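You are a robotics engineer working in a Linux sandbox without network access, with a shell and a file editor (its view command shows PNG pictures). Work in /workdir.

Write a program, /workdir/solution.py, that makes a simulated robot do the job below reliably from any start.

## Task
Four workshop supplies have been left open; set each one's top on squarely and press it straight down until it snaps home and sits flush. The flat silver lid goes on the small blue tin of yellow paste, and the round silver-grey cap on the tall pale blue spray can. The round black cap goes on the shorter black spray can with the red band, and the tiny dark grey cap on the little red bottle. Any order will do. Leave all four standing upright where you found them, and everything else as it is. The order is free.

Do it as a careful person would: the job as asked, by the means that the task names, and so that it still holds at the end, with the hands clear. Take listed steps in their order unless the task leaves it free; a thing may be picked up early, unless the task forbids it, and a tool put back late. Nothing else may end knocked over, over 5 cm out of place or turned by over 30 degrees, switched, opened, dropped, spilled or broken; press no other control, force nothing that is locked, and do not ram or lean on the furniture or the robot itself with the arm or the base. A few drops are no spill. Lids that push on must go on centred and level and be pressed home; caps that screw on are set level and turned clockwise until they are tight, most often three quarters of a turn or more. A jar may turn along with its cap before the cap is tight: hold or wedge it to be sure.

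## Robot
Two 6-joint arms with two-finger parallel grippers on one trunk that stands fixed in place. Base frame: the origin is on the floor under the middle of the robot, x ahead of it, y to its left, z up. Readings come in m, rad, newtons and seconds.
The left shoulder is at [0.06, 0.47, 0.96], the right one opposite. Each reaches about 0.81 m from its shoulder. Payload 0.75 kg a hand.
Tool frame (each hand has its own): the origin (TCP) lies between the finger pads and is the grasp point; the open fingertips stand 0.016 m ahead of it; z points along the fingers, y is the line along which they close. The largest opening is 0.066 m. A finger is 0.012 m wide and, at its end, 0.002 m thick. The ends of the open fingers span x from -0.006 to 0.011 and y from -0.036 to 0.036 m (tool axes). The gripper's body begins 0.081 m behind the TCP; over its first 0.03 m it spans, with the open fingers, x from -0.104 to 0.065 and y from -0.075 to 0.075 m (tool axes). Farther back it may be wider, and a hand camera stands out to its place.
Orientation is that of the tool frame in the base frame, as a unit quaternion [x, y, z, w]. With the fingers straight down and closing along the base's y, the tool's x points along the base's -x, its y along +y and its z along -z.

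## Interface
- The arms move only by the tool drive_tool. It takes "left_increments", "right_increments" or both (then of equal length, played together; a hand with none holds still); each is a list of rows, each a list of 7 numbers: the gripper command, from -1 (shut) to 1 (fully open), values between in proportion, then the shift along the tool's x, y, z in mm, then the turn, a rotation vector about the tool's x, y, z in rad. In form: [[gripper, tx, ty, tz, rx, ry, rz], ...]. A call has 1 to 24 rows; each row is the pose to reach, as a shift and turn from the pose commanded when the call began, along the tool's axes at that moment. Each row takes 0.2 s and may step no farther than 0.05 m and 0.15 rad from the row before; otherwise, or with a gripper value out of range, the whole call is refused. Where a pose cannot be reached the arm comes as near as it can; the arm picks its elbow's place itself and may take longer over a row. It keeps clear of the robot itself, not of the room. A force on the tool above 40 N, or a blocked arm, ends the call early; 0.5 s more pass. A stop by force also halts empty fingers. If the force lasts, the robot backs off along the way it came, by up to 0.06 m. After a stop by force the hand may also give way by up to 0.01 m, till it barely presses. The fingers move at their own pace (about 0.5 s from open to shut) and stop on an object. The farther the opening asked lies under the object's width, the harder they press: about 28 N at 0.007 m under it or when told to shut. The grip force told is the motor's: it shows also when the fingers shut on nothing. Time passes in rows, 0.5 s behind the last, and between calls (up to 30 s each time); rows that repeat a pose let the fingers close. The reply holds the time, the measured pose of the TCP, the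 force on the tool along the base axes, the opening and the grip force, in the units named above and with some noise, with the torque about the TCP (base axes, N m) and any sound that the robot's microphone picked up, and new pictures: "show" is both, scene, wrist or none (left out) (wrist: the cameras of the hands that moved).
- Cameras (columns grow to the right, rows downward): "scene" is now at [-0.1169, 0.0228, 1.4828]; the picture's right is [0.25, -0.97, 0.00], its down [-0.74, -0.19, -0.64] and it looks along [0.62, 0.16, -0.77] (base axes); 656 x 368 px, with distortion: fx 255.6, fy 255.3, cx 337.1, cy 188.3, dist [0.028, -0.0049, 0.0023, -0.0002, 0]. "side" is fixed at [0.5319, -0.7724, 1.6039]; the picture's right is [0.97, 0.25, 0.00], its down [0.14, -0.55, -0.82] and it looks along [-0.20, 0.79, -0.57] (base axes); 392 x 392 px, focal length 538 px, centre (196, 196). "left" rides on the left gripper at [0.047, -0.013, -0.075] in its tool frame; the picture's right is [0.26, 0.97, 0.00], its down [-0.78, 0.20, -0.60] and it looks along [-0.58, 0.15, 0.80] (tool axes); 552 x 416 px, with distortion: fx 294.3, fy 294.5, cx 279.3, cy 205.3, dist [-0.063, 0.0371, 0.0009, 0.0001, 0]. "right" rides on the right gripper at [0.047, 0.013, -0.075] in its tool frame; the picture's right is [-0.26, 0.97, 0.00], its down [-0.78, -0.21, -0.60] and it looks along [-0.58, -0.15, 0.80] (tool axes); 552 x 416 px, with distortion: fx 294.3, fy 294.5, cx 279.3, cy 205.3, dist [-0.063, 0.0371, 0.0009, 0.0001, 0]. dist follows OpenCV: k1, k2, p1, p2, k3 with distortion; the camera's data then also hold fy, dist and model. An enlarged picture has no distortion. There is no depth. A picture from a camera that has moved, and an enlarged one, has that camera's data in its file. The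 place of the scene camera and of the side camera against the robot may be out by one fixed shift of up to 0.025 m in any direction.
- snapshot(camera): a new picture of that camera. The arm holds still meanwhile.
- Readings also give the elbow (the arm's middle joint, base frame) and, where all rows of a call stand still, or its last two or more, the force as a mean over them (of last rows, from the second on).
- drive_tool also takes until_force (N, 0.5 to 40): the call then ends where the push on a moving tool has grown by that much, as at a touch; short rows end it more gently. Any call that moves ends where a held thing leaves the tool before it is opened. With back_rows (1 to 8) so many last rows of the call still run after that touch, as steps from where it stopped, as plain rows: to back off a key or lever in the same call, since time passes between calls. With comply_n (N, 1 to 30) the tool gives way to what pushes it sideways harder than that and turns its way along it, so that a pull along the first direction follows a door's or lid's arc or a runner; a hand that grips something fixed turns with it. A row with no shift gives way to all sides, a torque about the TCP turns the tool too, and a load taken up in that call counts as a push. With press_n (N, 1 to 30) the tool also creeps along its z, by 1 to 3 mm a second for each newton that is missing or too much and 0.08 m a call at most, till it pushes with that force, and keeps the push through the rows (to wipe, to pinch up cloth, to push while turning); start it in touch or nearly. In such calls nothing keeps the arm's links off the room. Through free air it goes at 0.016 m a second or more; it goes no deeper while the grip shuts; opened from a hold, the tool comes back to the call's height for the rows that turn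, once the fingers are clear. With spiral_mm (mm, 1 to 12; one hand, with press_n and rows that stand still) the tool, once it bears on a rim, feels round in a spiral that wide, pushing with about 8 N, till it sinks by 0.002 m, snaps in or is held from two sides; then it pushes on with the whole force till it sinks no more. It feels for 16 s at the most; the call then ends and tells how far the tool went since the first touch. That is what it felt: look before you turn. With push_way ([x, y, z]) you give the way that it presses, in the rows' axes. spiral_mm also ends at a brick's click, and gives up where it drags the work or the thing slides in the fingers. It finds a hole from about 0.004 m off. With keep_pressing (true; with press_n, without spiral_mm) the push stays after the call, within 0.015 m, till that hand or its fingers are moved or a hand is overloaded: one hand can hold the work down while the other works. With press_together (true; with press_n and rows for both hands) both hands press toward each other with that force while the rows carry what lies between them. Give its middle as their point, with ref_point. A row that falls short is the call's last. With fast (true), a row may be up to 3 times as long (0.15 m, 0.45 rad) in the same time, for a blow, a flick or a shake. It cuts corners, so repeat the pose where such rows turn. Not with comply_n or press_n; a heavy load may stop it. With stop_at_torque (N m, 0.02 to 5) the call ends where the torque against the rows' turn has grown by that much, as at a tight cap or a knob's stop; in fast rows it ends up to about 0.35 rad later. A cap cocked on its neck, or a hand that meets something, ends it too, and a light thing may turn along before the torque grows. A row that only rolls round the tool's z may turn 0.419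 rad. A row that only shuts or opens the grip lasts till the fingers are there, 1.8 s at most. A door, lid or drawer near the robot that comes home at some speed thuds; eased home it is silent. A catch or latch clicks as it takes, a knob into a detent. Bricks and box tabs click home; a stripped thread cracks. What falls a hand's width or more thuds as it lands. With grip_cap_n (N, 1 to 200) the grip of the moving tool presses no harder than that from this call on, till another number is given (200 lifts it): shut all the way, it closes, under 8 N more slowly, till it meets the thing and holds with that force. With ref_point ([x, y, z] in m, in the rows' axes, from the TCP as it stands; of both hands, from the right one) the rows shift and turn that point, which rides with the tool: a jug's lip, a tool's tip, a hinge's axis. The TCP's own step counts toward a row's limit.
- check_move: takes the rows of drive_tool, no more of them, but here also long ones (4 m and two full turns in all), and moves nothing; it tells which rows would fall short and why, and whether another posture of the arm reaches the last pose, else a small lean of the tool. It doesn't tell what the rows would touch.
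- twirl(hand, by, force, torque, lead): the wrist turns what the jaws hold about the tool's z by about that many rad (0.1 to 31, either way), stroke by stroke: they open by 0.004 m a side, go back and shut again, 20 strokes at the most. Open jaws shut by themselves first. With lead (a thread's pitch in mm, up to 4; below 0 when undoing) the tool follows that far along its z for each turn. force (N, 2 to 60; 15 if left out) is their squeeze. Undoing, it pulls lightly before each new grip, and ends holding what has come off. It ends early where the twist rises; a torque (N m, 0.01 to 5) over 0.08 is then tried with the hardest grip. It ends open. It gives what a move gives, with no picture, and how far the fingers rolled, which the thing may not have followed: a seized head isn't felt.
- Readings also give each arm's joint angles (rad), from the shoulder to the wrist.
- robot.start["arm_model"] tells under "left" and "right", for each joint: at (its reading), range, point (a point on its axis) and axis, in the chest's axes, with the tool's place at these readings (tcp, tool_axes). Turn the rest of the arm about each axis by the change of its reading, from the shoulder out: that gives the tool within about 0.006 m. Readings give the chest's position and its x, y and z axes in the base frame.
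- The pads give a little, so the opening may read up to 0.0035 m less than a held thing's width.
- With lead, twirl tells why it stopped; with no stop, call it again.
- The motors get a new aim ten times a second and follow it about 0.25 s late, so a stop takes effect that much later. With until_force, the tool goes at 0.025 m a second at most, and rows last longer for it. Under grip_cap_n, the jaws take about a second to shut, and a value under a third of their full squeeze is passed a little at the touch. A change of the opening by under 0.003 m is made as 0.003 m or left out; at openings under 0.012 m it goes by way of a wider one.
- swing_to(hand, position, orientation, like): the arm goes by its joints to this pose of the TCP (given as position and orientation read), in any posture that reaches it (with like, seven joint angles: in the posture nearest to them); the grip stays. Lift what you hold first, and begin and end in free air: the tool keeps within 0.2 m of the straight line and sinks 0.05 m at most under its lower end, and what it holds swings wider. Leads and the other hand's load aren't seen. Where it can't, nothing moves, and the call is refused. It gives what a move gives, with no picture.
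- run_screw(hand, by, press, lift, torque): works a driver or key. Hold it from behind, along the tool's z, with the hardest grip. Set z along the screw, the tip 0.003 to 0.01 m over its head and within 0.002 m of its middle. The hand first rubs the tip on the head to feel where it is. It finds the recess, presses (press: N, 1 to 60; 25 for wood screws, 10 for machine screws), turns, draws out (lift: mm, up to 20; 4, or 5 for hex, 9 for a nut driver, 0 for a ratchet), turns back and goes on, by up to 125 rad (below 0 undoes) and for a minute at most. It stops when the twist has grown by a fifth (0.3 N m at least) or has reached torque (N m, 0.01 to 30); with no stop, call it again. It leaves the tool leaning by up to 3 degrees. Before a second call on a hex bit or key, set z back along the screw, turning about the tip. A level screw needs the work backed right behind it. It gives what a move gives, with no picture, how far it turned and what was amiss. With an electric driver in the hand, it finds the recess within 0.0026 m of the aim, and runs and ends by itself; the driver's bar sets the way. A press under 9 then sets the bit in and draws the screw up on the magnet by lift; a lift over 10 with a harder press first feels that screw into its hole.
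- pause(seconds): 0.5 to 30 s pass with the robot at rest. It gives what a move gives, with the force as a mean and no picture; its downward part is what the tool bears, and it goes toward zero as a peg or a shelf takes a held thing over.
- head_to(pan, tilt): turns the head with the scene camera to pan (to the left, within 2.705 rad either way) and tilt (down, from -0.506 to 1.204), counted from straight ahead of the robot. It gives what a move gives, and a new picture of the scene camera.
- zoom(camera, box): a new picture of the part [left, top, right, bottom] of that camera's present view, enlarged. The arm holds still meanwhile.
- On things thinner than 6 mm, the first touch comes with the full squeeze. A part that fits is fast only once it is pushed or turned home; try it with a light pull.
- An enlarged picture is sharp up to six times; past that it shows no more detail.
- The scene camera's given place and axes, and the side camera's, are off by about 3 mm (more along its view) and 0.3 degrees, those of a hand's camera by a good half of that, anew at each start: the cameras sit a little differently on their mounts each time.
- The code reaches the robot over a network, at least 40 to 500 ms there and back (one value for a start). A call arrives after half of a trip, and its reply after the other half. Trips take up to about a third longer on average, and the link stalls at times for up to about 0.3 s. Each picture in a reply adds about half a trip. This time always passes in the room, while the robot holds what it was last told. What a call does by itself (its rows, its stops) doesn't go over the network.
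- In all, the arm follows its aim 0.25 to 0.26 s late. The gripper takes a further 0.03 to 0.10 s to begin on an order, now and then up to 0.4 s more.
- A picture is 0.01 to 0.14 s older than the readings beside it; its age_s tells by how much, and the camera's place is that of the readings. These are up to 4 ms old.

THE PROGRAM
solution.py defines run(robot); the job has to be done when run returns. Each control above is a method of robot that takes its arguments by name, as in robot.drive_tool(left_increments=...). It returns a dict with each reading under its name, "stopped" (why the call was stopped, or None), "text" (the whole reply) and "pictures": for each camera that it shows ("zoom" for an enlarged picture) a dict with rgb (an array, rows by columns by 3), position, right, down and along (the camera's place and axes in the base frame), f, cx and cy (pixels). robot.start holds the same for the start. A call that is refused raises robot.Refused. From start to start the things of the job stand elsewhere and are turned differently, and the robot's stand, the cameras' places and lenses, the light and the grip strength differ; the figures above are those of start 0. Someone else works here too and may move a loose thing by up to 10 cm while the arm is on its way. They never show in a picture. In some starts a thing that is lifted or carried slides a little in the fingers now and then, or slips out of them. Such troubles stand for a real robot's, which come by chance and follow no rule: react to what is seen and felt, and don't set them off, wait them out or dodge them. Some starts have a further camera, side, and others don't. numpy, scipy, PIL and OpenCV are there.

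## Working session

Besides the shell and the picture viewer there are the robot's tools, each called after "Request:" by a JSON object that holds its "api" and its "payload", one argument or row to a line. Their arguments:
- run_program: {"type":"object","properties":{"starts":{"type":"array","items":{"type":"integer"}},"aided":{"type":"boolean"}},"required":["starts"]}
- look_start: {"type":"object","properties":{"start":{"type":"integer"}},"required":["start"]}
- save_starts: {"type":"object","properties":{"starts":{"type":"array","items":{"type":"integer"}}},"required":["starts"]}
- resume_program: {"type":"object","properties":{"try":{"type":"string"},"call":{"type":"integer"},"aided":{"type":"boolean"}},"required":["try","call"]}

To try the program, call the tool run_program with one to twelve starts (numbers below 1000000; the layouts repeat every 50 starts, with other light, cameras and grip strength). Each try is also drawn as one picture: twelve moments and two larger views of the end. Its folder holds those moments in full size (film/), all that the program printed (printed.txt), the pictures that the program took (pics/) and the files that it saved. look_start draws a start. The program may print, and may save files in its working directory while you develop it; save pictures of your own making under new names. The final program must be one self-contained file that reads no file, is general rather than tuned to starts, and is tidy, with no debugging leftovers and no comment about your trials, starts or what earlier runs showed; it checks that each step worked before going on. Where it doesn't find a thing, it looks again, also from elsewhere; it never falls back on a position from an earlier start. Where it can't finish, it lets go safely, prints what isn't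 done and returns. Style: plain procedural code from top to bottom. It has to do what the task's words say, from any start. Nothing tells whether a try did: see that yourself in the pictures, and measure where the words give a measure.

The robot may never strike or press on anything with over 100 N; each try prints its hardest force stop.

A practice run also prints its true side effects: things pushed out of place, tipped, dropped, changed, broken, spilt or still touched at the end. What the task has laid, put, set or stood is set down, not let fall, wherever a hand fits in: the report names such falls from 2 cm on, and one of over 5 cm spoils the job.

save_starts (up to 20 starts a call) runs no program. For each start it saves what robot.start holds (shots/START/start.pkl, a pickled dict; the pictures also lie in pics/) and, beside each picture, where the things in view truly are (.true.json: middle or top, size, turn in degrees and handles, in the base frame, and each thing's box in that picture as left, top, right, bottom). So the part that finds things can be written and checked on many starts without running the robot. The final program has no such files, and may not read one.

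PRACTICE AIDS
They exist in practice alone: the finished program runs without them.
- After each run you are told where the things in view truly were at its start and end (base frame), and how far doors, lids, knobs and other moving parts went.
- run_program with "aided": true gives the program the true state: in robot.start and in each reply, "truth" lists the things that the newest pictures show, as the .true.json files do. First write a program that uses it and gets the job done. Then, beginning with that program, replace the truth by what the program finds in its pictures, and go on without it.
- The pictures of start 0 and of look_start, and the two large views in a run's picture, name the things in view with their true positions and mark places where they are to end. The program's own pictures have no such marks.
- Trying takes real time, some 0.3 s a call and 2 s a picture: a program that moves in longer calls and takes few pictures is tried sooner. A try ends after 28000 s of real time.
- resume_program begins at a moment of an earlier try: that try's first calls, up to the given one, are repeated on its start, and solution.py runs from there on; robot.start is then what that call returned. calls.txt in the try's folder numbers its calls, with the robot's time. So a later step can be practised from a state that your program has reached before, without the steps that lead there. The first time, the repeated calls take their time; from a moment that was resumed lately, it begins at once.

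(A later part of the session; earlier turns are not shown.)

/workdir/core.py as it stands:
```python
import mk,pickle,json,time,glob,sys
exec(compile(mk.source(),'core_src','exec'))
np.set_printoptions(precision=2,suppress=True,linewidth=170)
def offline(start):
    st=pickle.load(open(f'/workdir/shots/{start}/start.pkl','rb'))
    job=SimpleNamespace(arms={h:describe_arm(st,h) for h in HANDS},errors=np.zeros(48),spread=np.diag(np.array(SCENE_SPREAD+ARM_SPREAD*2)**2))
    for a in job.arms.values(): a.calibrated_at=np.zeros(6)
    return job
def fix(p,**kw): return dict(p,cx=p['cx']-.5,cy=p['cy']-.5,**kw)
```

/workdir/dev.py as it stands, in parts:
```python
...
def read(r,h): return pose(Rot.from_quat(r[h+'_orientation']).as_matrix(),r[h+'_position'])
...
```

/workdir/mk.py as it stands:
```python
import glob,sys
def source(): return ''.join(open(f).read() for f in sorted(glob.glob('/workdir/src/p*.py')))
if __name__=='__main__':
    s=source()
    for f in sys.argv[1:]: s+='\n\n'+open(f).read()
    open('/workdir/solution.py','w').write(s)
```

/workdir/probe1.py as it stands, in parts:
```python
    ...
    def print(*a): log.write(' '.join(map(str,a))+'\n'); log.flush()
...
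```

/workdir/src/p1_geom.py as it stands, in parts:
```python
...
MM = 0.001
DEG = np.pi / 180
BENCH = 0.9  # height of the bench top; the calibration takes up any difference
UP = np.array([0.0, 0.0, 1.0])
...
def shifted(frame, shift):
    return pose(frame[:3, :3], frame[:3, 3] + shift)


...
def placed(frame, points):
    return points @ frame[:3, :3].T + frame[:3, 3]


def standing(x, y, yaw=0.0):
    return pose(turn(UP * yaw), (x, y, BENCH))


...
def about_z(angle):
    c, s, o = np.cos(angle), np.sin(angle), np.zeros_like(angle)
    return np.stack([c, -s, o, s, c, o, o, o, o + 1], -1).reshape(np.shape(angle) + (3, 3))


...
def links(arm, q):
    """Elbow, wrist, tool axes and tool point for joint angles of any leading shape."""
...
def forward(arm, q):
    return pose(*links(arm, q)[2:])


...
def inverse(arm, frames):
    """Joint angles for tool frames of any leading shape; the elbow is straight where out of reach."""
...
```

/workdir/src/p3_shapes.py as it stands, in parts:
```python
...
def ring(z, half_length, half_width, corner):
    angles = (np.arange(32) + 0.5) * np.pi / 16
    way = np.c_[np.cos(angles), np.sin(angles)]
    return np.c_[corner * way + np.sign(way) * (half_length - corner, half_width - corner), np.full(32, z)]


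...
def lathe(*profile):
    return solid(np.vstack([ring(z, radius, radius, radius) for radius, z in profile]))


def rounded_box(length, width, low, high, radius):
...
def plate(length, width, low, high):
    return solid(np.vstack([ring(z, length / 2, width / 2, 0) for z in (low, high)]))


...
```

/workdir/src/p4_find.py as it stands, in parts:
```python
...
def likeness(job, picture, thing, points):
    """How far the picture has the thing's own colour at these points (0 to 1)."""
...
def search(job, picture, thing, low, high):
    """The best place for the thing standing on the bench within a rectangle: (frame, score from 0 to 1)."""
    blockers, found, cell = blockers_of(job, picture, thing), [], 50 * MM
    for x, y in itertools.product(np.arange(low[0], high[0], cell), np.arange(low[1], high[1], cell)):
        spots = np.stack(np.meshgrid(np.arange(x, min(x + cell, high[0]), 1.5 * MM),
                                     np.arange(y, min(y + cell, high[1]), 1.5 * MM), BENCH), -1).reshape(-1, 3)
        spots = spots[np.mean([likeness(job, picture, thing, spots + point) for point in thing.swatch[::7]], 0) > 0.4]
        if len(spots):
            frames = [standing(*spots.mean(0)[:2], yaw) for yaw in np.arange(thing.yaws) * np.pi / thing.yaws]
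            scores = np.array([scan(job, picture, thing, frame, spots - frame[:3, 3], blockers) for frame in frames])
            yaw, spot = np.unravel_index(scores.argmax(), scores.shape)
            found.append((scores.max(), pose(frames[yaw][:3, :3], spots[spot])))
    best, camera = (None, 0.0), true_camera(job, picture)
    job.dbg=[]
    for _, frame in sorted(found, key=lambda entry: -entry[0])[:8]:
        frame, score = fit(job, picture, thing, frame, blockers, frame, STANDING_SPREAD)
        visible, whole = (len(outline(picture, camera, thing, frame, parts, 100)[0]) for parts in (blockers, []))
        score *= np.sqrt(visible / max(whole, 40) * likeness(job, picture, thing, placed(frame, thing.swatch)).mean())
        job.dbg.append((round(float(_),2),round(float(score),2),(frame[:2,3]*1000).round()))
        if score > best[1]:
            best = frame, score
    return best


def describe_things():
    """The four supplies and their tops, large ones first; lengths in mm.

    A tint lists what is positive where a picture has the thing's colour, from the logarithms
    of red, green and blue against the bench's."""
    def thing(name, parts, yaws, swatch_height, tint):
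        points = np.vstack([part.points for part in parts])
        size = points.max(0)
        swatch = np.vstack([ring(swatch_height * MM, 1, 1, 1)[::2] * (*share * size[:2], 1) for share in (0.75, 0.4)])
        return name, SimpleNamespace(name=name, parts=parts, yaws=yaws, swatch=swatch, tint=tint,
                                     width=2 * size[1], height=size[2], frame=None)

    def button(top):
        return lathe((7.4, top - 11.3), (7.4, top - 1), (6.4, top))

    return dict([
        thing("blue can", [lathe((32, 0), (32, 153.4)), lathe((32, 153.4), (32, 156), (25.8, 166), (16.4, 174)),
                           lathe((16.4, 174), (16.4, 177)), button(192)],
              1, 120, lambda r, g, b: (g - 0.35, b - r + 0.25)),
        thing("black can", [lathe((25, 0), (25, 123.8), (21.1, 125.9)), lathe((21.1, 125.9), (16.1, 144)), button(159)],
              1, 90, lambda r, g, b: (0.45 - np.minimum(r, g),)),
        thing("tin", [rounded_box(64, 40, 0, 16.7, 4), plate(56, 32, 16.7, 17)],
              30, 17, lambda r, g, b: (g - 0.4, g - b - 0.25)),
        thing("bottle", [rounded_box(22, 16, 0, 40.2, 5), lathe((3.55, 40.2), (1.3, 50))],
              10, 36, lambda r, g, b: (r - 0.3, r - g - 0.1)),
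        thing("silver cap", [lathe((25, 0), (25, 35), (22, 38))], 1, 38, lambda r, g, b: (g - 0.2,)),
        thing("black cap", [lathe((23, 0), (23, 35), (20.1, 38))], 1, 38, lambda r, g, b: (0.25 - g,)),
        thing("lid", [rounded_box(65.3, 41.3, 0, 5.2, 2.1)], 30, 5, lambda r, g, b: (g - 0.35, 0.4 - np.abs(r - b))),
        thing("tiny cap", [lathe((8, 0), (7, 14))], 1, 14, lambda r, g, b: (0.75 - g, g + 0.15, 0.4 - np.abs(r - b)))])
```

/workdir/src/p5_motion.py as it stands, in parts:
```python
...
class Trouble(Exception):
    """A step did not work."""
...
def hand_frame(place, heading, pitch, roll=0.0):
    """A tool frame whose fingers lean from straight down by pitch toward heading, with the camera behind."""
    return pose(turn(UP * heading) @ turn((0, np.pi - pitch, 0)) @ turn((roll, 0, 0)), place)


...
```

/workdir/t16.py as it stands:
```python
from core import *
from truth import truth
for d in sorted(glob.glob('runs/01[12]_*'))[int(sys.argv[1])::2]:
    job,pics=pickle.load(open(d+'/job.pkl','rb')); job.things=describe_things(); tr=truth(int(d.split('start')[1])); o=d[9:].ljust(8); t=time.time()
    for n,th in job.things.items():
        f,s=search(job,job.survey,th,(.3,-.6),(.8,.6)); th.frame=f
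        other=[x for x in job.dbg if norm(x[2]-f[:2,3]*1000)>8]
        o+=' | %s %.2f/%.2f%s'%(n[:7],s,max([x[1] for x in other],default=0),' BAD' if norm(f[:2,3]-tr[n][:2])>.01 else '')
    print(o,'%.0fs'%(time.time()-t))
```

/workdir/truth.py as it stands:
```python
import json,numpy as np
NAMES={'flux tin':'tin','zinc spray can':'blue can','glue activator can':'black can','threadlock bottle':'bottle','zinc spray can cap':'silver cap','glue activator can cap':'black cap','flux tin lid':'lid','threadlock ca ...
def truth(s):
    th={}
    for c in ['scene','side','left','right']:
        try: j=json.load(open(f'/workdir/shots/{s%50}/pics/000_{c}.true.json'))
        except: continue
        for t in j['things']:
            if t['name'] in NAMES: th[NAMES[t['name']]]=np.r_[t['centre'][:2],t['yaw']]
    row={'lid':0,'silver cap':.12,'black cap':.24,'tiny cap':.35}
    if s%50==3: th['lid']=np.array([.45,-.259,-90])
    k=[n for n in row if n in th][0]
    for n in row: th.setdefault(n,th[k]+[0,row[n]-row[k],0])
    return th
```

View /workdir/v/a.png

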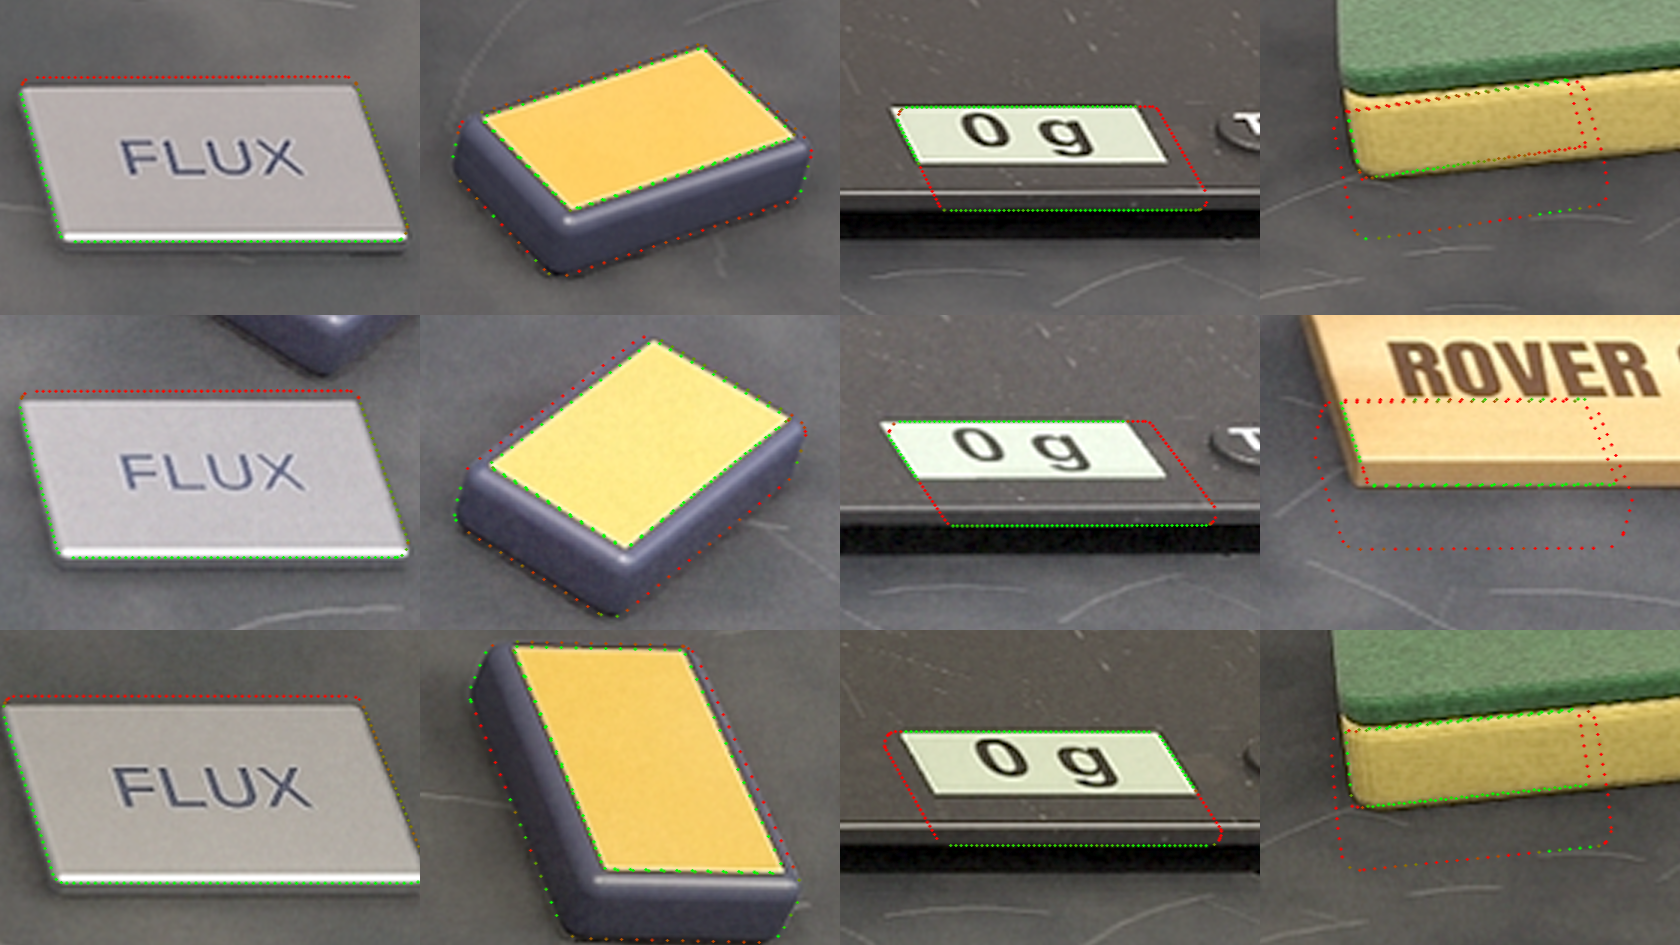

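```bash
cd /workdir; python3 - <<'EOF'
s=open('src/p4_find.py').read()
s=s.replace("[rounded_box(64, 40, 0, 16.7, 4), plate(56, 32, 16.7, 17)]","[plate(56, 32, 16.85, 16.9)]").replace("[rounded_box(65.3, 41.3, 0, 5.2, 2.1)]","[plate(64.8, 40.8, 4.3, 4.35)]")
s=s.replace("score *= np.sqrt(visible / max(whole, 40) * likeness(job, picture, thing, placed(frame, thing.swatch)).mean())","score *= np.sqrt(visible / max(whole, 40)) * likeness(job, picture, thing, placed(frame, thing.swatch)).mean()")
s=s.replace("for share in (0.75, 0.4)","for share in (0.8, 0.5)")
open('src/p4_find.py','w').write(s)
EOF
export OMP_NUM_THREADS=1; python3 t16.py 0 > /tmp/a.txt & python3 t16.py 1 > /tmp/b.txt; wait; cat /tmp/a.txt /tmp/b.txt
cat > src/p6_plan.py <<'EOF'


# ---------------------------------------------------------------- planning

def block(xs, ys, zs):
    """Points on the faces of a box given in mm, at most 14 mm apart."""
    steps = [np.linspace(low, high, int((high - low) / 14) + 2) for low, high in (xs, ys, zs)]
    points = np.stack(np.meshgrid(*steps), -1).reshape(-1, 3)
    return points[np.any((points == points.min(0)) | (points == points.max(0)), 1)] * MM


FINGER_POINTS = np.vstack([block((3 - half, 3 + half), (0, thick), (z, z))
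                           for z, half, thick in ((15.5, 5.3, 2), (4, 8, 8), (-10, 12, 13), (-25, 16, 17),
                                                  (-40, 21, 21), (-57, 28, 25))])
PALM_POINTS = np.vstack([block((-30, 25), (-75, 75), (-100, -75)), block((40, 65), (-25, 25), (-100, -75)),
                         block((-40, 20), (-30, 30), (-145, -100)), block((-115, -60), (-22, 22), (-140, -95))])
PAD = block((-2, 8.5), (0, 0), (15.5, 15.5))
PAD = np.vstack([(PAD - (3.2 * MM, 0, 0)) * (1 + back / 20, 1, 1) + np.array([3.2, 0, -back]) * MM for back in range(26)])


def clearance(job, arm, q, opening, beside=()):
    """How far the arm and what it holds stay from the bench and the things, for each row of joint angles.

    The fingers and what they hold may touch the things beside them, and the bench."""
    elbow, wrist, axes, tip = links(arm, q)
    fingers = np.vstack([(FINGER_POINTS + (0, opening / 2, 0)) * (1, side, 1) for side in (-1, 1)])
    if arm.held:
        fingers = np.vstack([fingers, placed(arm.held.in_hand, arm.held.parts[0].points[::3])])
    points = np.vstack([fingers, PALM_POINTS]) @ np.swapaxes(axes, 1, 2) + tip[:, None]
    limbs = [wrist + share * (elbow - wrist) for share in np.linspace(0, 1, 9)] + [wrist + 0.04 * axes[..., 2]]
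    points = np.concatenate([points, np.stack(limbs, 1)], 1)
    thickness = np.r_[np.zeros(points.shape[1] - len(limbs)), np.full(len(limbs), 0.04)]
    least = points[..., 2] - BENCH - thickness
    if beside:
        least[:, :len(fingers)] = 1
    for thing in job.things.values():
        if thing.frame is not None and thing is not arm.held:
            away = norm(points[..., :2] - thing.frame[:2, 3], axis=-1)
            for radius, height in thing.bulk:
                gap = np.hypot(np.maximum(away - radius, 0), np.maximum(points[..., 2] - thing.frame[2, 3] - height, 0)) - thickness
                first = len(fingers) if any(thing is other for other in beside) else 0
                least[:, first:] = np.minimum(least[:, first:], gap[:, first:])
    return least.min(1)


def awkwardness(arm, q):
    """A cost for postures near the end of the arm's reach, a straight wrist or a joint's limit."""
    margin = np.minimum(q - arm.limits[:, 0], arm.limits[:, 1] - q).min(-1)
    elbow, wrist = q[..., 2] - arm.bend, q[..., 4]
    cost = (12 * np.maximum(0.7 - elbow, 0) ** 2 + 8 * np.maximum(0.55 - wrist, 0) ** 2
            + 10 * np.maximum(0.3 - margin, 0) ** 2 + 0.1 * q[..., 3] ** 2)
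    return np.where((elbow < 0.15) | (wrist < 0.2) | (margin < 0.07), np.inf, cost)


def grip_frame(top, pitch):
    """The tool in the top's axes when it grips the top with the fingers leaning by pitch."""
    axes = hand_frame((0, 0, 0), 0, pitch)
    pad = placed(axes, PAD)
    rise = top.tip_height - pad[:, 2].min()
    touching = pad[pad[:, 2] + rise < top.grip_height, 0]
    return shifted(axes, (-(touching.min() + touching.max()) / 2, 0, rise))


def headings(thing, top):
    """The ways in which a top's own x axis may point when it stands on or over the thing."""
    yaw = np.arctan2(thing.frame[1, 0], thing.frame[0, 0])
    return np.arange(48) * np.pi / 24 if top.yaws == 1 else np.array([yaw, yaw + np.pi])


def best_heading(job, arm, top, thing, grip, heights, opening):
    """The best way for the hand to come straight down over a thing: (cost, heading)."""
    ways = headings(thing, top)
    frames = np.array([[shifted(standing(*thing.frame[:2, 3], way), UP * height) @ grip for height in heights] for way in ways])
    q = inverse(arm, frames)
    costs = awkwardness(arm, q).max(1) + np.abs(q[:, 0, 3] - q[:, -1, 3])
    possible = np.isfinite(costs)
    if possible.any():
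        room = clearance(job, arm, q[possible].reshape(-1, 6), opening, (thing, top)).reshape(-1, len(heights)).min(1)
        costs[possible] += np.where(room < 3 * MM, np.inf, np.maximum(25 * MM - room, 0) ** 2 / (10 * MM) ** 2)
    return costs.min(), ways[costs.argmin()]


def plan_grip(job, top):
    """The hand, the lean of its fingers and its heading that suit both taking the top and setting it on."""
    base, plans = top.base, []
    for arm, pitch in itertools.product(job.arms.values(), np.arange(0, 68, 3) * DEG):
        grip = grip_frame(top, pitch)
        setting, _ = best_heading(job, arm, top, base, grip, (top.seat, base.height + 8 * MM), top.width + 8 * MM)
        if np.isfinite(setting):
            taking, heading = best_heading(job, arm, top, top, grip, (0, top.height + 5 * MM), top.opening)
            plans.append((setting + 0.6 * taking + 2 * (pitch - top.pitch) ** 2, arm, pitch, heading))
    cost, arm, pitch, heading = min(plans, key=lambda plan: plan[0], default=(np.inf, None, 0, 0))
    job.dbg = cost
    if not np.isfinite(cost):
        raise Trouble("no hand can reach both the %s and the %s" % (top.name, base.name))
    return arm, pitch, heading


def within_reach(arm, frames):
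    q = inverse(arm, frames)
    q[..., 2] = np.maximum(q[..., 2], arm.bend + 0.3)
    q[..., 4] = np.clip(q[..., 4], 0.25, arm.limits[4, 1] - 0.1)
    return q


def route(job, arm, goal):
    """Joint angles that lead to the goal, clear of everything: up and back, across, and down again."""
    def detours(q):
        frame, back = forward(arm, q), -about_z(q[0])[:, 0]
        vias = within_reach(arm, np.array([shifted(frame, UP * up + back * inward) for up in (0.03, 0.07, 0.12, 0.18, 0.25)
                                           for inward in (0, 0.04, 0.1)]))
        vias[:, [3, 5]] = np.where(np.abs(vias[:, [3, 5]] - q[[3, 5]]) < 2, vias[:, [3, 5]], q[[3, 5]])
        return [(via, crowding(q, via, 1)) for via in [q, *np.clip(vias, *(arm.limits + (0.07, -0.07)).T)]]

    def crowding(first, last, easing):
        """By how much the leg comes too near to something; with easing, room has to grow from its first end on."""
        q = np.linspace(first, last, int(np.abs(last - first).max() / 0.04) + 2)
        room, tips = clearance(job, arm, q, arm.opening), links(arm, q)[3]
        wanted = np.minimum(room[0] + 0.25 * norm(tips - tips[0], axis=1), 35 * MM) if easing else 35 * MM
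        return max(np.max(wanted - room), 0)

    def length(first, last):
        return norm(np.diff(links(arm, np.linspace(first, last, 5))[3], axis=0), axis=1).sum()

    options = sorted(((length(arm.q, first) + length(first, last) + length(last, goal) + 40 * max(rising, sinking), first, last)
                      for first, rising in detours(arm.q) for last, sinking in detours(goal)), key=lambda option: option[0])
    best, least = None, np.inf
    for cost, first, last in options:
        if cost < least:
            cost += 40 * crowding(first, last, 0)
            if cost < least:
                best, least = [first, last, goal], cost
    job.dbg = least
    return best
EOF
python3 - <<'EOF'
s=open('/workdir/src/p4_find.py').read()
a=s.index("    def thing(name")
s=s[:a]+'''    def thing(name, parts, bulk, yaws, swatch_height, tint):
        size = np.vstack([part.points for part in parts]).max(0)
        swatch = np.vstack([ring(swatch_height * MM, 1, 1, 1)[::2] * (*share * size[:2], 1) for share in (0.8, 0.5)])
        return name, SimpleNamespace(name=name, parts=parts, bulk=np.array(bulk) * MM, height=bulk[-1][1] * MM,
                                     yaws=yaws, swatch=swatch, tint=tint, frame=None)

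    def button(top):
        return lathe((7.4, top - 11.3), (7.4, top - 1), (6.4, top))

    things = dict([
        thing("blue can", [lathe((32, 0), (32, 153.4)), lathe((32, 153.4), (32, 156), (25.8, 166), (16.4, 174)),
                           lathe((16.4, 174), (16.4, 177)), button(192)], [(32, 163), (20, 177), (8, 192)],
              1, 120, lambda r, g, b: (g - 0.35, b - r + 0.25)),
        thing("black can", [lathe((25, 0), (25, 123.8), (21.1, 125.9)), lathe((21.1, 125.9), (16.1, 144)), button(159)],
              [(25, 126), (19, 144), (8, 159)], 1, 90, lambda r, g, b: (0.45 - np.minimum(r, g),)),
        thing("tin", [plate(56, 32, 16.85, 16.9)], [(35, 17)], 30, 17, lambda r, g, b: (g - 0.4, g - b - 0.25)),
        thing("bottle", [rounded_box(22, 16, 0, 40.2, 5), lathe((3.55, 40.2), (1.3, 50))], [(12, 40), (4, 50)],
              10, 36, lambda r, g, b: (r - 0.3, r - g - 0.1)),
        thing("silver cap", [lathe((25, 0), (25, 35), (22, 38))], [(25, 38)], 1, 38, lambda r, g, b: (g - 0.2,)),
        thing("black cap", [lathe((23, 0), (23, 35), (20.1, 38))], [(23, 38)], 1, 38, lambda r, g, b: (0.25 - g,)),
        thing("lid", [plate(64.8, 40.8, 4.3, 4.35)], [(37, 5)], 30, 5, lambda r, g, b: (g - 0.35, 0.4 - np.abs(r - b))),
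        thing("tiny cap", [lathe((8, 0), (7, 14))], [(8, 14)],
              1, 14, lambda r, g, b: (0.75 - g, g + 0.15, 0.4 - np.abs(r - b)))])
    for name, base, seat, width, tip_height, grip_height, pitch in (
            ("silver cap", "blue can", 162, 50, 15, 35, 30), ("black cap", "black can", 126, 46, 15, 35, 30),
            ("lid", "tin", 14, 42, 0.3, 3, 0), ("tiny cap", "bottle", 40, 15.5, 3, 11, 15)):
        vars(things[name]).update(base=things[base], seat=seat * MM, width=width * MM, opening=min(width + 18, 66) * MM,
                                  tip_height=tip_height * MM, grip_height=grip_height * MM, pitch=pitch * DEG, done=False)
    return things
'''
open('/workdir/src/p4_find.py','w').write(s)
EOF
cat > t18.py <<'EOF'
from core import *
from truth import truth
for s in range(30):
    job=offline(s); job.things=describe_things(); tr=truth(s); o='%2d'%s; t=time.time()
    for n,th in job.things.items(): th.frame=standing(*tr[n][:2],tr[n][2]*DEG)
    for n in ('silver cap','black cap','tiny cap','lid'):
        top=job.things[n]
        try:
            arm,pitch,head=plan_grip(job,top); o+=' | %s p%2.0f h%4.0f c%4.1f'%(arm.name[0],pitch/DEG,(head/DEG+180)%360-180,job.dbg)
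        except Trouble: o+=' |         NONE     '
        top.frame=shifted(top.base.frame,UP*top.seat)
    print(o,'%.1f'%(time.time()-t))
EOF
python3 t18.py
```

```text
start0   | blue ca 0.69/0.28 | black c 0.59/0.34 | tin 0.97/0.65 | bottle 0.80/0.35 | silver  0.76/0.00 | black c 0.83/0.25 | lid 0.98/0.59 | tiny ca 0.91/0.43 15s
start10  | blue ca 0.60/0.28 | black c 0.58/0.33 | tin 0.97/0.65 | bottle 0.79/0.31 | silver  0.78/0.00 | black c 0.84/0.25 | lid 0.97/0.58 | tiny ca 0.91/0.17 16s
start19  | blue ca 0.66/0.26 | black c 0.65/0.37 | tin 0.98/0.65 | bottle 0.82/0.41 | silver  0.80/0.00 | black c 0.84/0.33 | lid 0.97/0.58 | tiny ca 0.90/0.00 15s
start23  | blue ca 0.61/0.29 | black c 0.68/0.28 | tin 0.98/0.70 | bottle 0.79/0.43 | silver  0.78/0.25 | black c 0.82/0.23 | lid 0.98/0.54 | tiny ca 0.87/0.18 16s
start3   | blue ca 0.65/0.29 | black c 0.66/0.28 | tin 0.97/0.53 | bottle 0.71/0.15 | silver  0.81/0.13 | black c 0.83/0.23 | lid 0.95/0.58 | tiny ca 0.89/0.30 14s
start7   | blue ca 0.60/0.40 | black c 0.65/0.28 | tin 0.97/0.42 | bottle 0.81/0.48 | silver  0.80/0.00 | black c 0.86/0.28 | lid 0.97/0.58 | tiny ca 0.91/0.35 14s
start1   | blue ca 0.67/0.29 | black c 0.61/0.40 | tin 0.97/0.64 | bottle 0.80/0.36 | silver  0.78/0.20 | black c 0.84/0.19 | lid 0.93/0.58 | tiny ca 0.84/0.19 16s
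start18  | blue ca 0.72/0.35 | black c 0.66/0.26 | tin 0.97/0.63 | bottle 0.79/0.27 | silver  0.81/0.28 | black c 0.87/0.00 | lid 0.97/0.67 | tiny ca 0.93/0.35 16s
start2   | blue ca 0.71/0.30 | black c 0.58/0.39 | tin 0.97/0.60 | bottle 0.73/0.15 | silver  0.79/0.00 | black c 0.81/0.30 | lid 0.94/0.57 | tiny ca 0.88/0.23 14s
start28  | blue ca 0.66/0.32 | black c 0.56/0.27 | tin 0.98/0.61 | bottle 0.78/0.17 | silver  0.76/0.25 | black c 0.84/0.09 | lid 0.97/0.58 | tiny ca 0.89/0.00 17s
start5   | blue ca 0.60/0.25 | black c 0.61/0.32 | tin 0.98/0.63 | bottle 0.71/0.35 | silver  0.77/0.28 | black c 0.89/0.00 | lid 0.97/0.67 | tiny ca 0.92/0.17 15s
start9   | blue ca 0.66/0.22 | black c 0.58/0.36 | tin 0.98/0.66 | bottle 0.76/0.42 | silver  0.79/0.33 | black c 0.73/0.00 | lid 0.97/0.68 | tiny ca 0.85/0.26 15s
 0 | l p51 h  30 c 0.3 | l p30 h -45 c 0.0 | l p15 h-180 c 0.0 | r p30 h  90 c 0.7 1.9
 1 | l p48 h  15 c 0.3 | l p45 h  38 c 0.2 | l p15 h -22 c 0.0 | r p12 h  90 c 0.1 1.4
 2 | l p39 h  52 c 0.1 | l p27 h -22 c 0.0 | l p48 h 105 c 2.9 | r p30 h  90 c 0.7 1.6
 3 | r p48 h 112 c 0.3 | l p42 h -38 c 0.2 | l p24 h  30 c 0.1 | r p24 h -90 c 0.4 1.4
 4 | r p54 h -22 c 0.8 | l p51 h  38 c 0.3 | l p15 h -38 c 0.0 | r p 9 h -90 c 0.1 1.4
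 5 | r p45 h  52 c 0.2 | l p30 h 112 c 0.0 | l p15 h -22 c 0.0 |         NONE      1.9
 6 | l p48 h  30 c 0.2 | l p27 h -45 c 0.0 | l p15 h-142 c 0.1 | r p 0 h  90 c 0.0 2.0
 7 | r p45 h -30 c 0.2 |         NONE      | l p30 h -45 c 0.1 | r p 9 h -90 c 0.5 0.9
 8 | l p54 h  45 c 0.6 | l p36 h-165 c 0.0 | l p15 h -15 c 0.0 | r p12 h  90 c 0.1 1.6
 9 | r p30 h  52 c 0.0 | l p33 h  22 c 0.0 | l p18 h -22 c 0.0 |         NONE      1.9
10 | l p45 h   8 c 0.2 | l p30 h 105 c 0.0 | l p15 h -68 c 0.0 | l p18 h -90 c 0.2 2.0
11 | l p57 h   0 c 1.8 | l p39 h  38 c 0.1 | l p15 h -45 c 0.0 | r p45 h -90 c 2.4 1.3
12 | r p45 h -30 c 0.2 | l p39 h-128 c 0.1 | l p15 h -45 c 0.0 | r p 0 h  90 c 0.0 1.5
13 | r p57 h -22 c 1.1 | l p45 h  38 c 0.2 | l p15 h -38 c 0.0 | r p 0 h  90 c 0.0 1.3
14 | r p54 h -15 c 0.8 | l p51 h-128 c 0.4 | l p15 h -38 c 0.0 | r p24 h  90 c 0.4 1.3
15 | l p57 h  30 c 1.4 | l p30 h  60 c 0.0 | l p33 h -75 c 0.3 | r p 0 h  90 c 0.0 1.8
16 | l p51 h  38 c 0.4 | l p30 h  98 c 0.0 | l p15 h  15 c 0.0 | r p 6 h  90 c 0.0 2.0
17 | r p60 h -22 c 2.7 | l p45 h  30 c 0.2 | l p15 h -38 c 0.0 | r p45 h  90 c 1.9 1.1
18 | l p57 h  38 c 1.4 | l p39 h  60 c 0.1 | l p30 h-172 c 0.2 | r p21 h  90 c 0.8 1.0
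19 | r p54 h -22 c 0.5 | l p45 h  38 c 0.2 | l p27 h -38 c 0.1 | r p 6 h -90 c 0.0 1.3
20 |         NONE      | l p54 h  38 c 0.6 | l p15 h-180 c 0.0 | r p48 h  90 c 2.3 1.0
21 | l p33 h -45 c 0.0 | l p30 h -38 c 0.0 | l p15 h -22 c 0.0 | r p21 h  90 c 0.3 1.9
22 | r p60 h -22 c 2.9 | l p39 h  38 c 0.1 | l p15 h -38 c 0.0 | r p45 h  90 c 4.7 1.3
23 | r p30 h  45 c 0.0 |         NONE      | l p15 h -53 c 0.0 | r p 0 h  90 c 0.0 1.6
24 | r p63 h   0 c 5.3 | l p48 h  38 c 0.3 | l p39 h  68 c 0.4 | r p12 h  90 c 0.1 0.7
25 | l p63 h  15 c 4.6 | l p39 h-128 c 0.1 | l p15 h -30 c 0.0 | r p12 h  90 c 0.1 1.3
26 | r p48 h -30 c 0.3 | l p33 h -45 c 0.0 | l p15 h -38 c 0.0 | r p18 h -90 c 0.2 1.5
27 | l p54 h  -8 c 1.0 | l p36 h -45 c 0.0 | l p18 h -38 c 0.0 | r p15 h -90 c 0.2 1.2
28 | r p57 h -22 c 1.3 | l p36 h   8 c 0.4 | l p30 h -90 c 0.4 | r p12 h -90 c 2.2 1.4
29 | r p42 h 142 c 0.2 | l p36 h -15 c 0.1 | l p30 h  38 c 0.2 | r p12 h  90 c 0.4 1.6
```

```bash
cd /workdir; sed -i 's/block((40, 65), (-25, 25), (-100, -75))/block((40, 65), (-25, 25), (-100, -80))/; s/block((-30, 25), (-75, 75), (-100, -75))/block((-30, 25), (-75, 75), (-100, -78))/' src/p6_plan.py
cat > t19.py <<'EOF'
from core import *
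from truth import truth
for s,n in ((5,'lid'),(9,'lid'),(7,'black cap'),(23,'black cap'),(20,'silver cap'),(22,'lid'),(2,'tiny cap')):
    job=offline(s); job.things=describe_things(); tr=truth(s); print(s,n)
    for m,th in job.things.items(): th.frame=standing(*tr[m][:2],tr[m][2]*DEG)
    top=job.things[n]
    if n=='lid':
        for m in ('silver cap','black cap','tiny cap'): job.things[m].frame=None
    for arm in job.arms.values():
        for pitch in np.arange(-42,72,6)*DEG:
            grip=grip_frame(top,pitch); o=[]
            for thing,hs,op in ((top.base,(top.seat,top.base.height+6*MM),top.width+6*MM),(top,(0,top.height+5*MM),top.width+8*MM)):
                ways=headings(thing,top); q=inverse(arm,np.array([[shifted(standing(*thing.frame[:2,3],w),UP*h)@grip for h in hs] for w in ways]))
                ok=np.isfinite(awkwardness(arm,q).max(1))
                if not ok.any(): break
                room=clearance(job,arm,q[ok].reshape(-1,6),op,(thing,top)).reshape(-1,2).min(1); k=room.argmax()
                o.append('room %.0f h %.0f e %.2f q4 %.2f'%(room[k]/MM,(ways[ok][k]/DEG+180)%360-180,q[ok][k,1,2]-arm.bend,q[ok][k,1,4]))
            if o: print('   ',arm.name[0],'%.0f'%(pitch/DEG),' | '.join(o))
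EOF
python3 t19.py
```

```text
5 lid
    l -42 room -6 h 132 e 0.35 q4 0.88 | room 1 h 90 e 1.26 q4 0.76
    l 42 room -8 h -48 e 0.22 q4 0.95 | room 0 h -90 e 1.24 q4 0.77
    l 48 room -2 h -48 e 0.54 q4 0.67 | room 2 h -90 e 1.31 q4 0.72
    l 54 room 0 h -48 e 0.72 q4 0.46 | room 2 h -90 e 1.38 q4 0.70
    l 60 room 0 h -48 e 0.85 q4 0.27 | room -1 h -90 e 1.44 q4 0.72
    r -42 room 21 h -48 e 0.53 q4 1.72 | room 0 h -90 e 1.30 q4 0.76
    r -36 room 37 h -48 e 0.55 q4 1.69 | room 0 h -90 e 1.21 q4 0.83
    r -30 room 49 h -48 e 0.56 q4 1.66 | room 0 h -90 e 1.12 q4 0.93
    r -24 room 39 h -48 e 0.58 q4 1.64 | room 0 h -90 e 1.01 q4 1.05
    r -18 room 29 h -48 e 0.59 q4 1.62 | room 0 h -90 e 0.88 q4 1.18
    r -12 room 24 h -48 e 0.59 q4 1.60 | room 0 h -90 e 0.77 q4 1.31
    r -6 room 16 h -48 e 0.61 q4 1.59 | room -1 h -90 e 0.59 q4 1.48
    r 0 room 10 h -48 e 0.62 q4 1.57 | room -1 h 90 e 0.23 q4 1.73
    r 6 room 6 h 132 e 0.61 q4 1.58 | room -2 h 90 e 0.53 q4 1.51
    r 12 room 6 h 132 e 0.60 q4 1.60 | room 0 h 90 e 0.72 q4 1.34
    r 18 room 5 h 132 e 0.59 q4 1.61 | room 0 h 90 e 0.84 q4 1.20
    r 24 room 9 h 132 e 0.58 q4 1.64 | room 0 h 90 e 0.97 q4 1.06
    r 30 room 19 h 132 e 0.57 q4 1.66 | room 0 h 90 e 1.09 q4 0.94
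    r 36 room 32 h 132 e 0.55 q4 1.69 | room 0 h 90 e 1.18 q4 0.84
    r 42 room 46 h 132 e 0.53 q4 1.72 | room 0 h 90 e 1.27 q4 0.77
    r 48 room 36 h 132 e 0.52 q4 1.75 | room 0 h 90 e 1.35 q4 0.72
    r 54 room 25 h 132 e 0.50 q4 1.78 | room 0 h 90 e 1.42 q4 0.71
    r 60 room 13 h 132 e 0.49 q4 1.81 | room -1 h 90 e 1.47 q4 0.73
    r 66 room 2 h 132 e 0.48 q4 1.83 | room -12 h 90 e 1.50 q4 0.78
9 lid
    r -42 room -40 h -122 e 1.04 q4 0.68 | room 7 h 90 e 0.85 q4 1.92
    r -36 room -33 h -122 e 0.91 q4 0.83 | room 23 h 90 e 0.93 q4 1.82
    r -30 room -20 h -122 e 0.76 q4 1.00 | room 27 h 90 e 1.01 q4 1.72
    r -24 room -11 h -122 e 0.55 q4 1.20 | room 19 h 90 e 1.08 q4 1.62
    r -18 room -7 h -122 e 0.19 q4 1.47 | room 12 h 90 e 1.16 q4 1.53
    r 24 room -7 h 58 e 0.48 q4 1.23 | room 12 h -90 e 1.10 q4 1.62
    r 30 room -18 h 58 e 0.71 q4 1.03 | room 19 h -90 e 1.03 q4 1.72
    r 36 room -27 h 58 e 0.87 q4 0.85 | room 27 h -90 e 0.95 q4 1.82
    r 42 room -40 h 58 e 1.01 q4 0.70 | room 33 h -90 e 0.87 q4 1.91
    r 48 room -40 h 58 e 1.12 q4 0.58 | room 22 h -90 e 0.80 q4 2.01
    r 54 room -40 h 58 e 1.21 q4 0.49 | room 11 h -90 e 0.73 q4 2.09
    r 60 room -40 h 58 e 1.29 q4 0.46 | room -1 h 90 e 1.87 q4 1.02
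    r 66 room -40 h 58 e 1.34 q4 0.49 | room -12 h 90 e 1.89 q4 1.09
7 black cap
    r 54 room 0 h 30 e 0.26 q4 0.94 | room 25 h 8 e 1.21 q4 0.87
    r 60 room 1 h 15 e 0.39 q4 0.86 | room 14 h 22 e 1.43 q4 0.55
    r 66 room 5 h 8 e 0.46 q4 0.84 | room 2 h 8 e 1.32 q4 0.88
23 black cap
    r -42 room 7 h -120 e 0.33 q4 1.27 | room 22 h 158 e 0.86 q4 1.45
    r 42 room 3 h 8 e 0.15 q4 1.35 | room 48 h 0 e 1.17 q4 1.07
    r 48 room 3 h 0 e 0.36 q4 1.23 | room 37 h 8 e 1.33 q4 0.91
    r 54 room 0 h 0 e 0.59 q4 1.06 | room 25 h -8 e 1.19 q4 1.18
    r 60 room 0 h 0 e 0.75 q4 0.94 | room 14 h 0 e 1.34 q4 1.05
    r 66 room 0 h 90 e 0.16 q4 1.41 | room 2 h 0 e 1.38 q4 1.08
20 silver cap
    r 66 room 62 h 22 e 0.16 q4 0.84 | room 2 h 38 e 1.31 q4 0.22
22 lid
    r -42 room 21 h -72 e 0.19 q4 1.72 | room 7 h -90 e 1.49 q4 0.92
    r 42 room 47 h 108 e 0.18 q4 1.73 | room 33 h 90 e 1.47 q4 0.92
    r 48 room 36 h 108 e 0.22 q4 1.71 | room 22 h 90 e 1.52 q4 0.92
    r 54 room 25 h 108 e 0.26 q4 1.70 | room 11 h 90 e 1.56 q4 0.95
    r 60 room 13 h 108 e 0.28 q4 1.71 | room -1 h 90 e 1.60 q4 0.99
    r 66 room 2 h 108 e 0.30 q4 1.71 | room -12 h 90 e 1.62 q4 1.05
2 tiny cap
    l -42 room 12 h -180 e 1.46 q4 0.57 | room 10 h -150 e 1.99 q4 0.78
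    l -36 room 9 h -180 e 1.36 q4 0.70 | room 26 h 105 e 1.77 q4 1.06
    l -30 room 5 h -180 e 1.26 q4 0.85 | room 42 h 112 e 1.80 q4 0.97
    l -24 room 2 h -172 e 1.11 q4 1.04 | room 58 h 128 e 1.83 q4 0.86
    l -18 room 0 h 68 e 0.29 q4 1.83 | room 71 h 120 e 1.74 q4 0.98
    l -12 room 4 h -135 e 0.65 q4 1.53 | room 66 h 120 e 1.68 q4 1.05
    l -6 room 4 h -135 e 0.55 q4 1.62 | room 61 h 128 e 1.63 q4 1.11
    l 0 room 5 h 60 e 0.39 q4 1.74 | room 56 h 128 e 1.56 q4 1.21
    l 6 room 7 h 52 e 0.48 q4 1.67 | room 53 h -53 e 1.61 q4 1.12
    l 12 room 11 h 45 e 0.62 q4 1.55 | room 55 h -60 e 1.66 q4 1.05
    l 18 room 5 h 45 e 0.72 q4 1.47 | room 64 h -60 e 1.72 q4 0.98
    l 24 room 0 h 8 e 1.07 q4 1.06 | room 67 h -60 e 1.78 q4 0.93
    l 30 room 2 h 8 e 1.19 q4 0.92 | room 57 h -53 e 1.87 q4 0.81
    l 36 room 4 h 0 e 1.33 q4 0.72 | room 47 h -15 e 2.07 q4 0.37
    l 42 room 9 h 0 e 1.43 q4 0.58 | room 36 h 0 e 2.13 q4 0.31
    l 48 room 13 h 0 e 1.52 q4 0.46 | room 25 h -90 e 1.66 q4 1.32
    l 54 room 14 h 0 e 1.58 q4 0.39 | room 13 h -38 e 2.19 q4 0.56
    l 60 room 14 h 0 e 1.65 q4 0.37 | room 2 h 22 e 2.17 q4 0.79
    l 66 room 10 h -15 e 1.76 q4 0.23 | room -10 h 15 e 2.28 q4 0.79
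```

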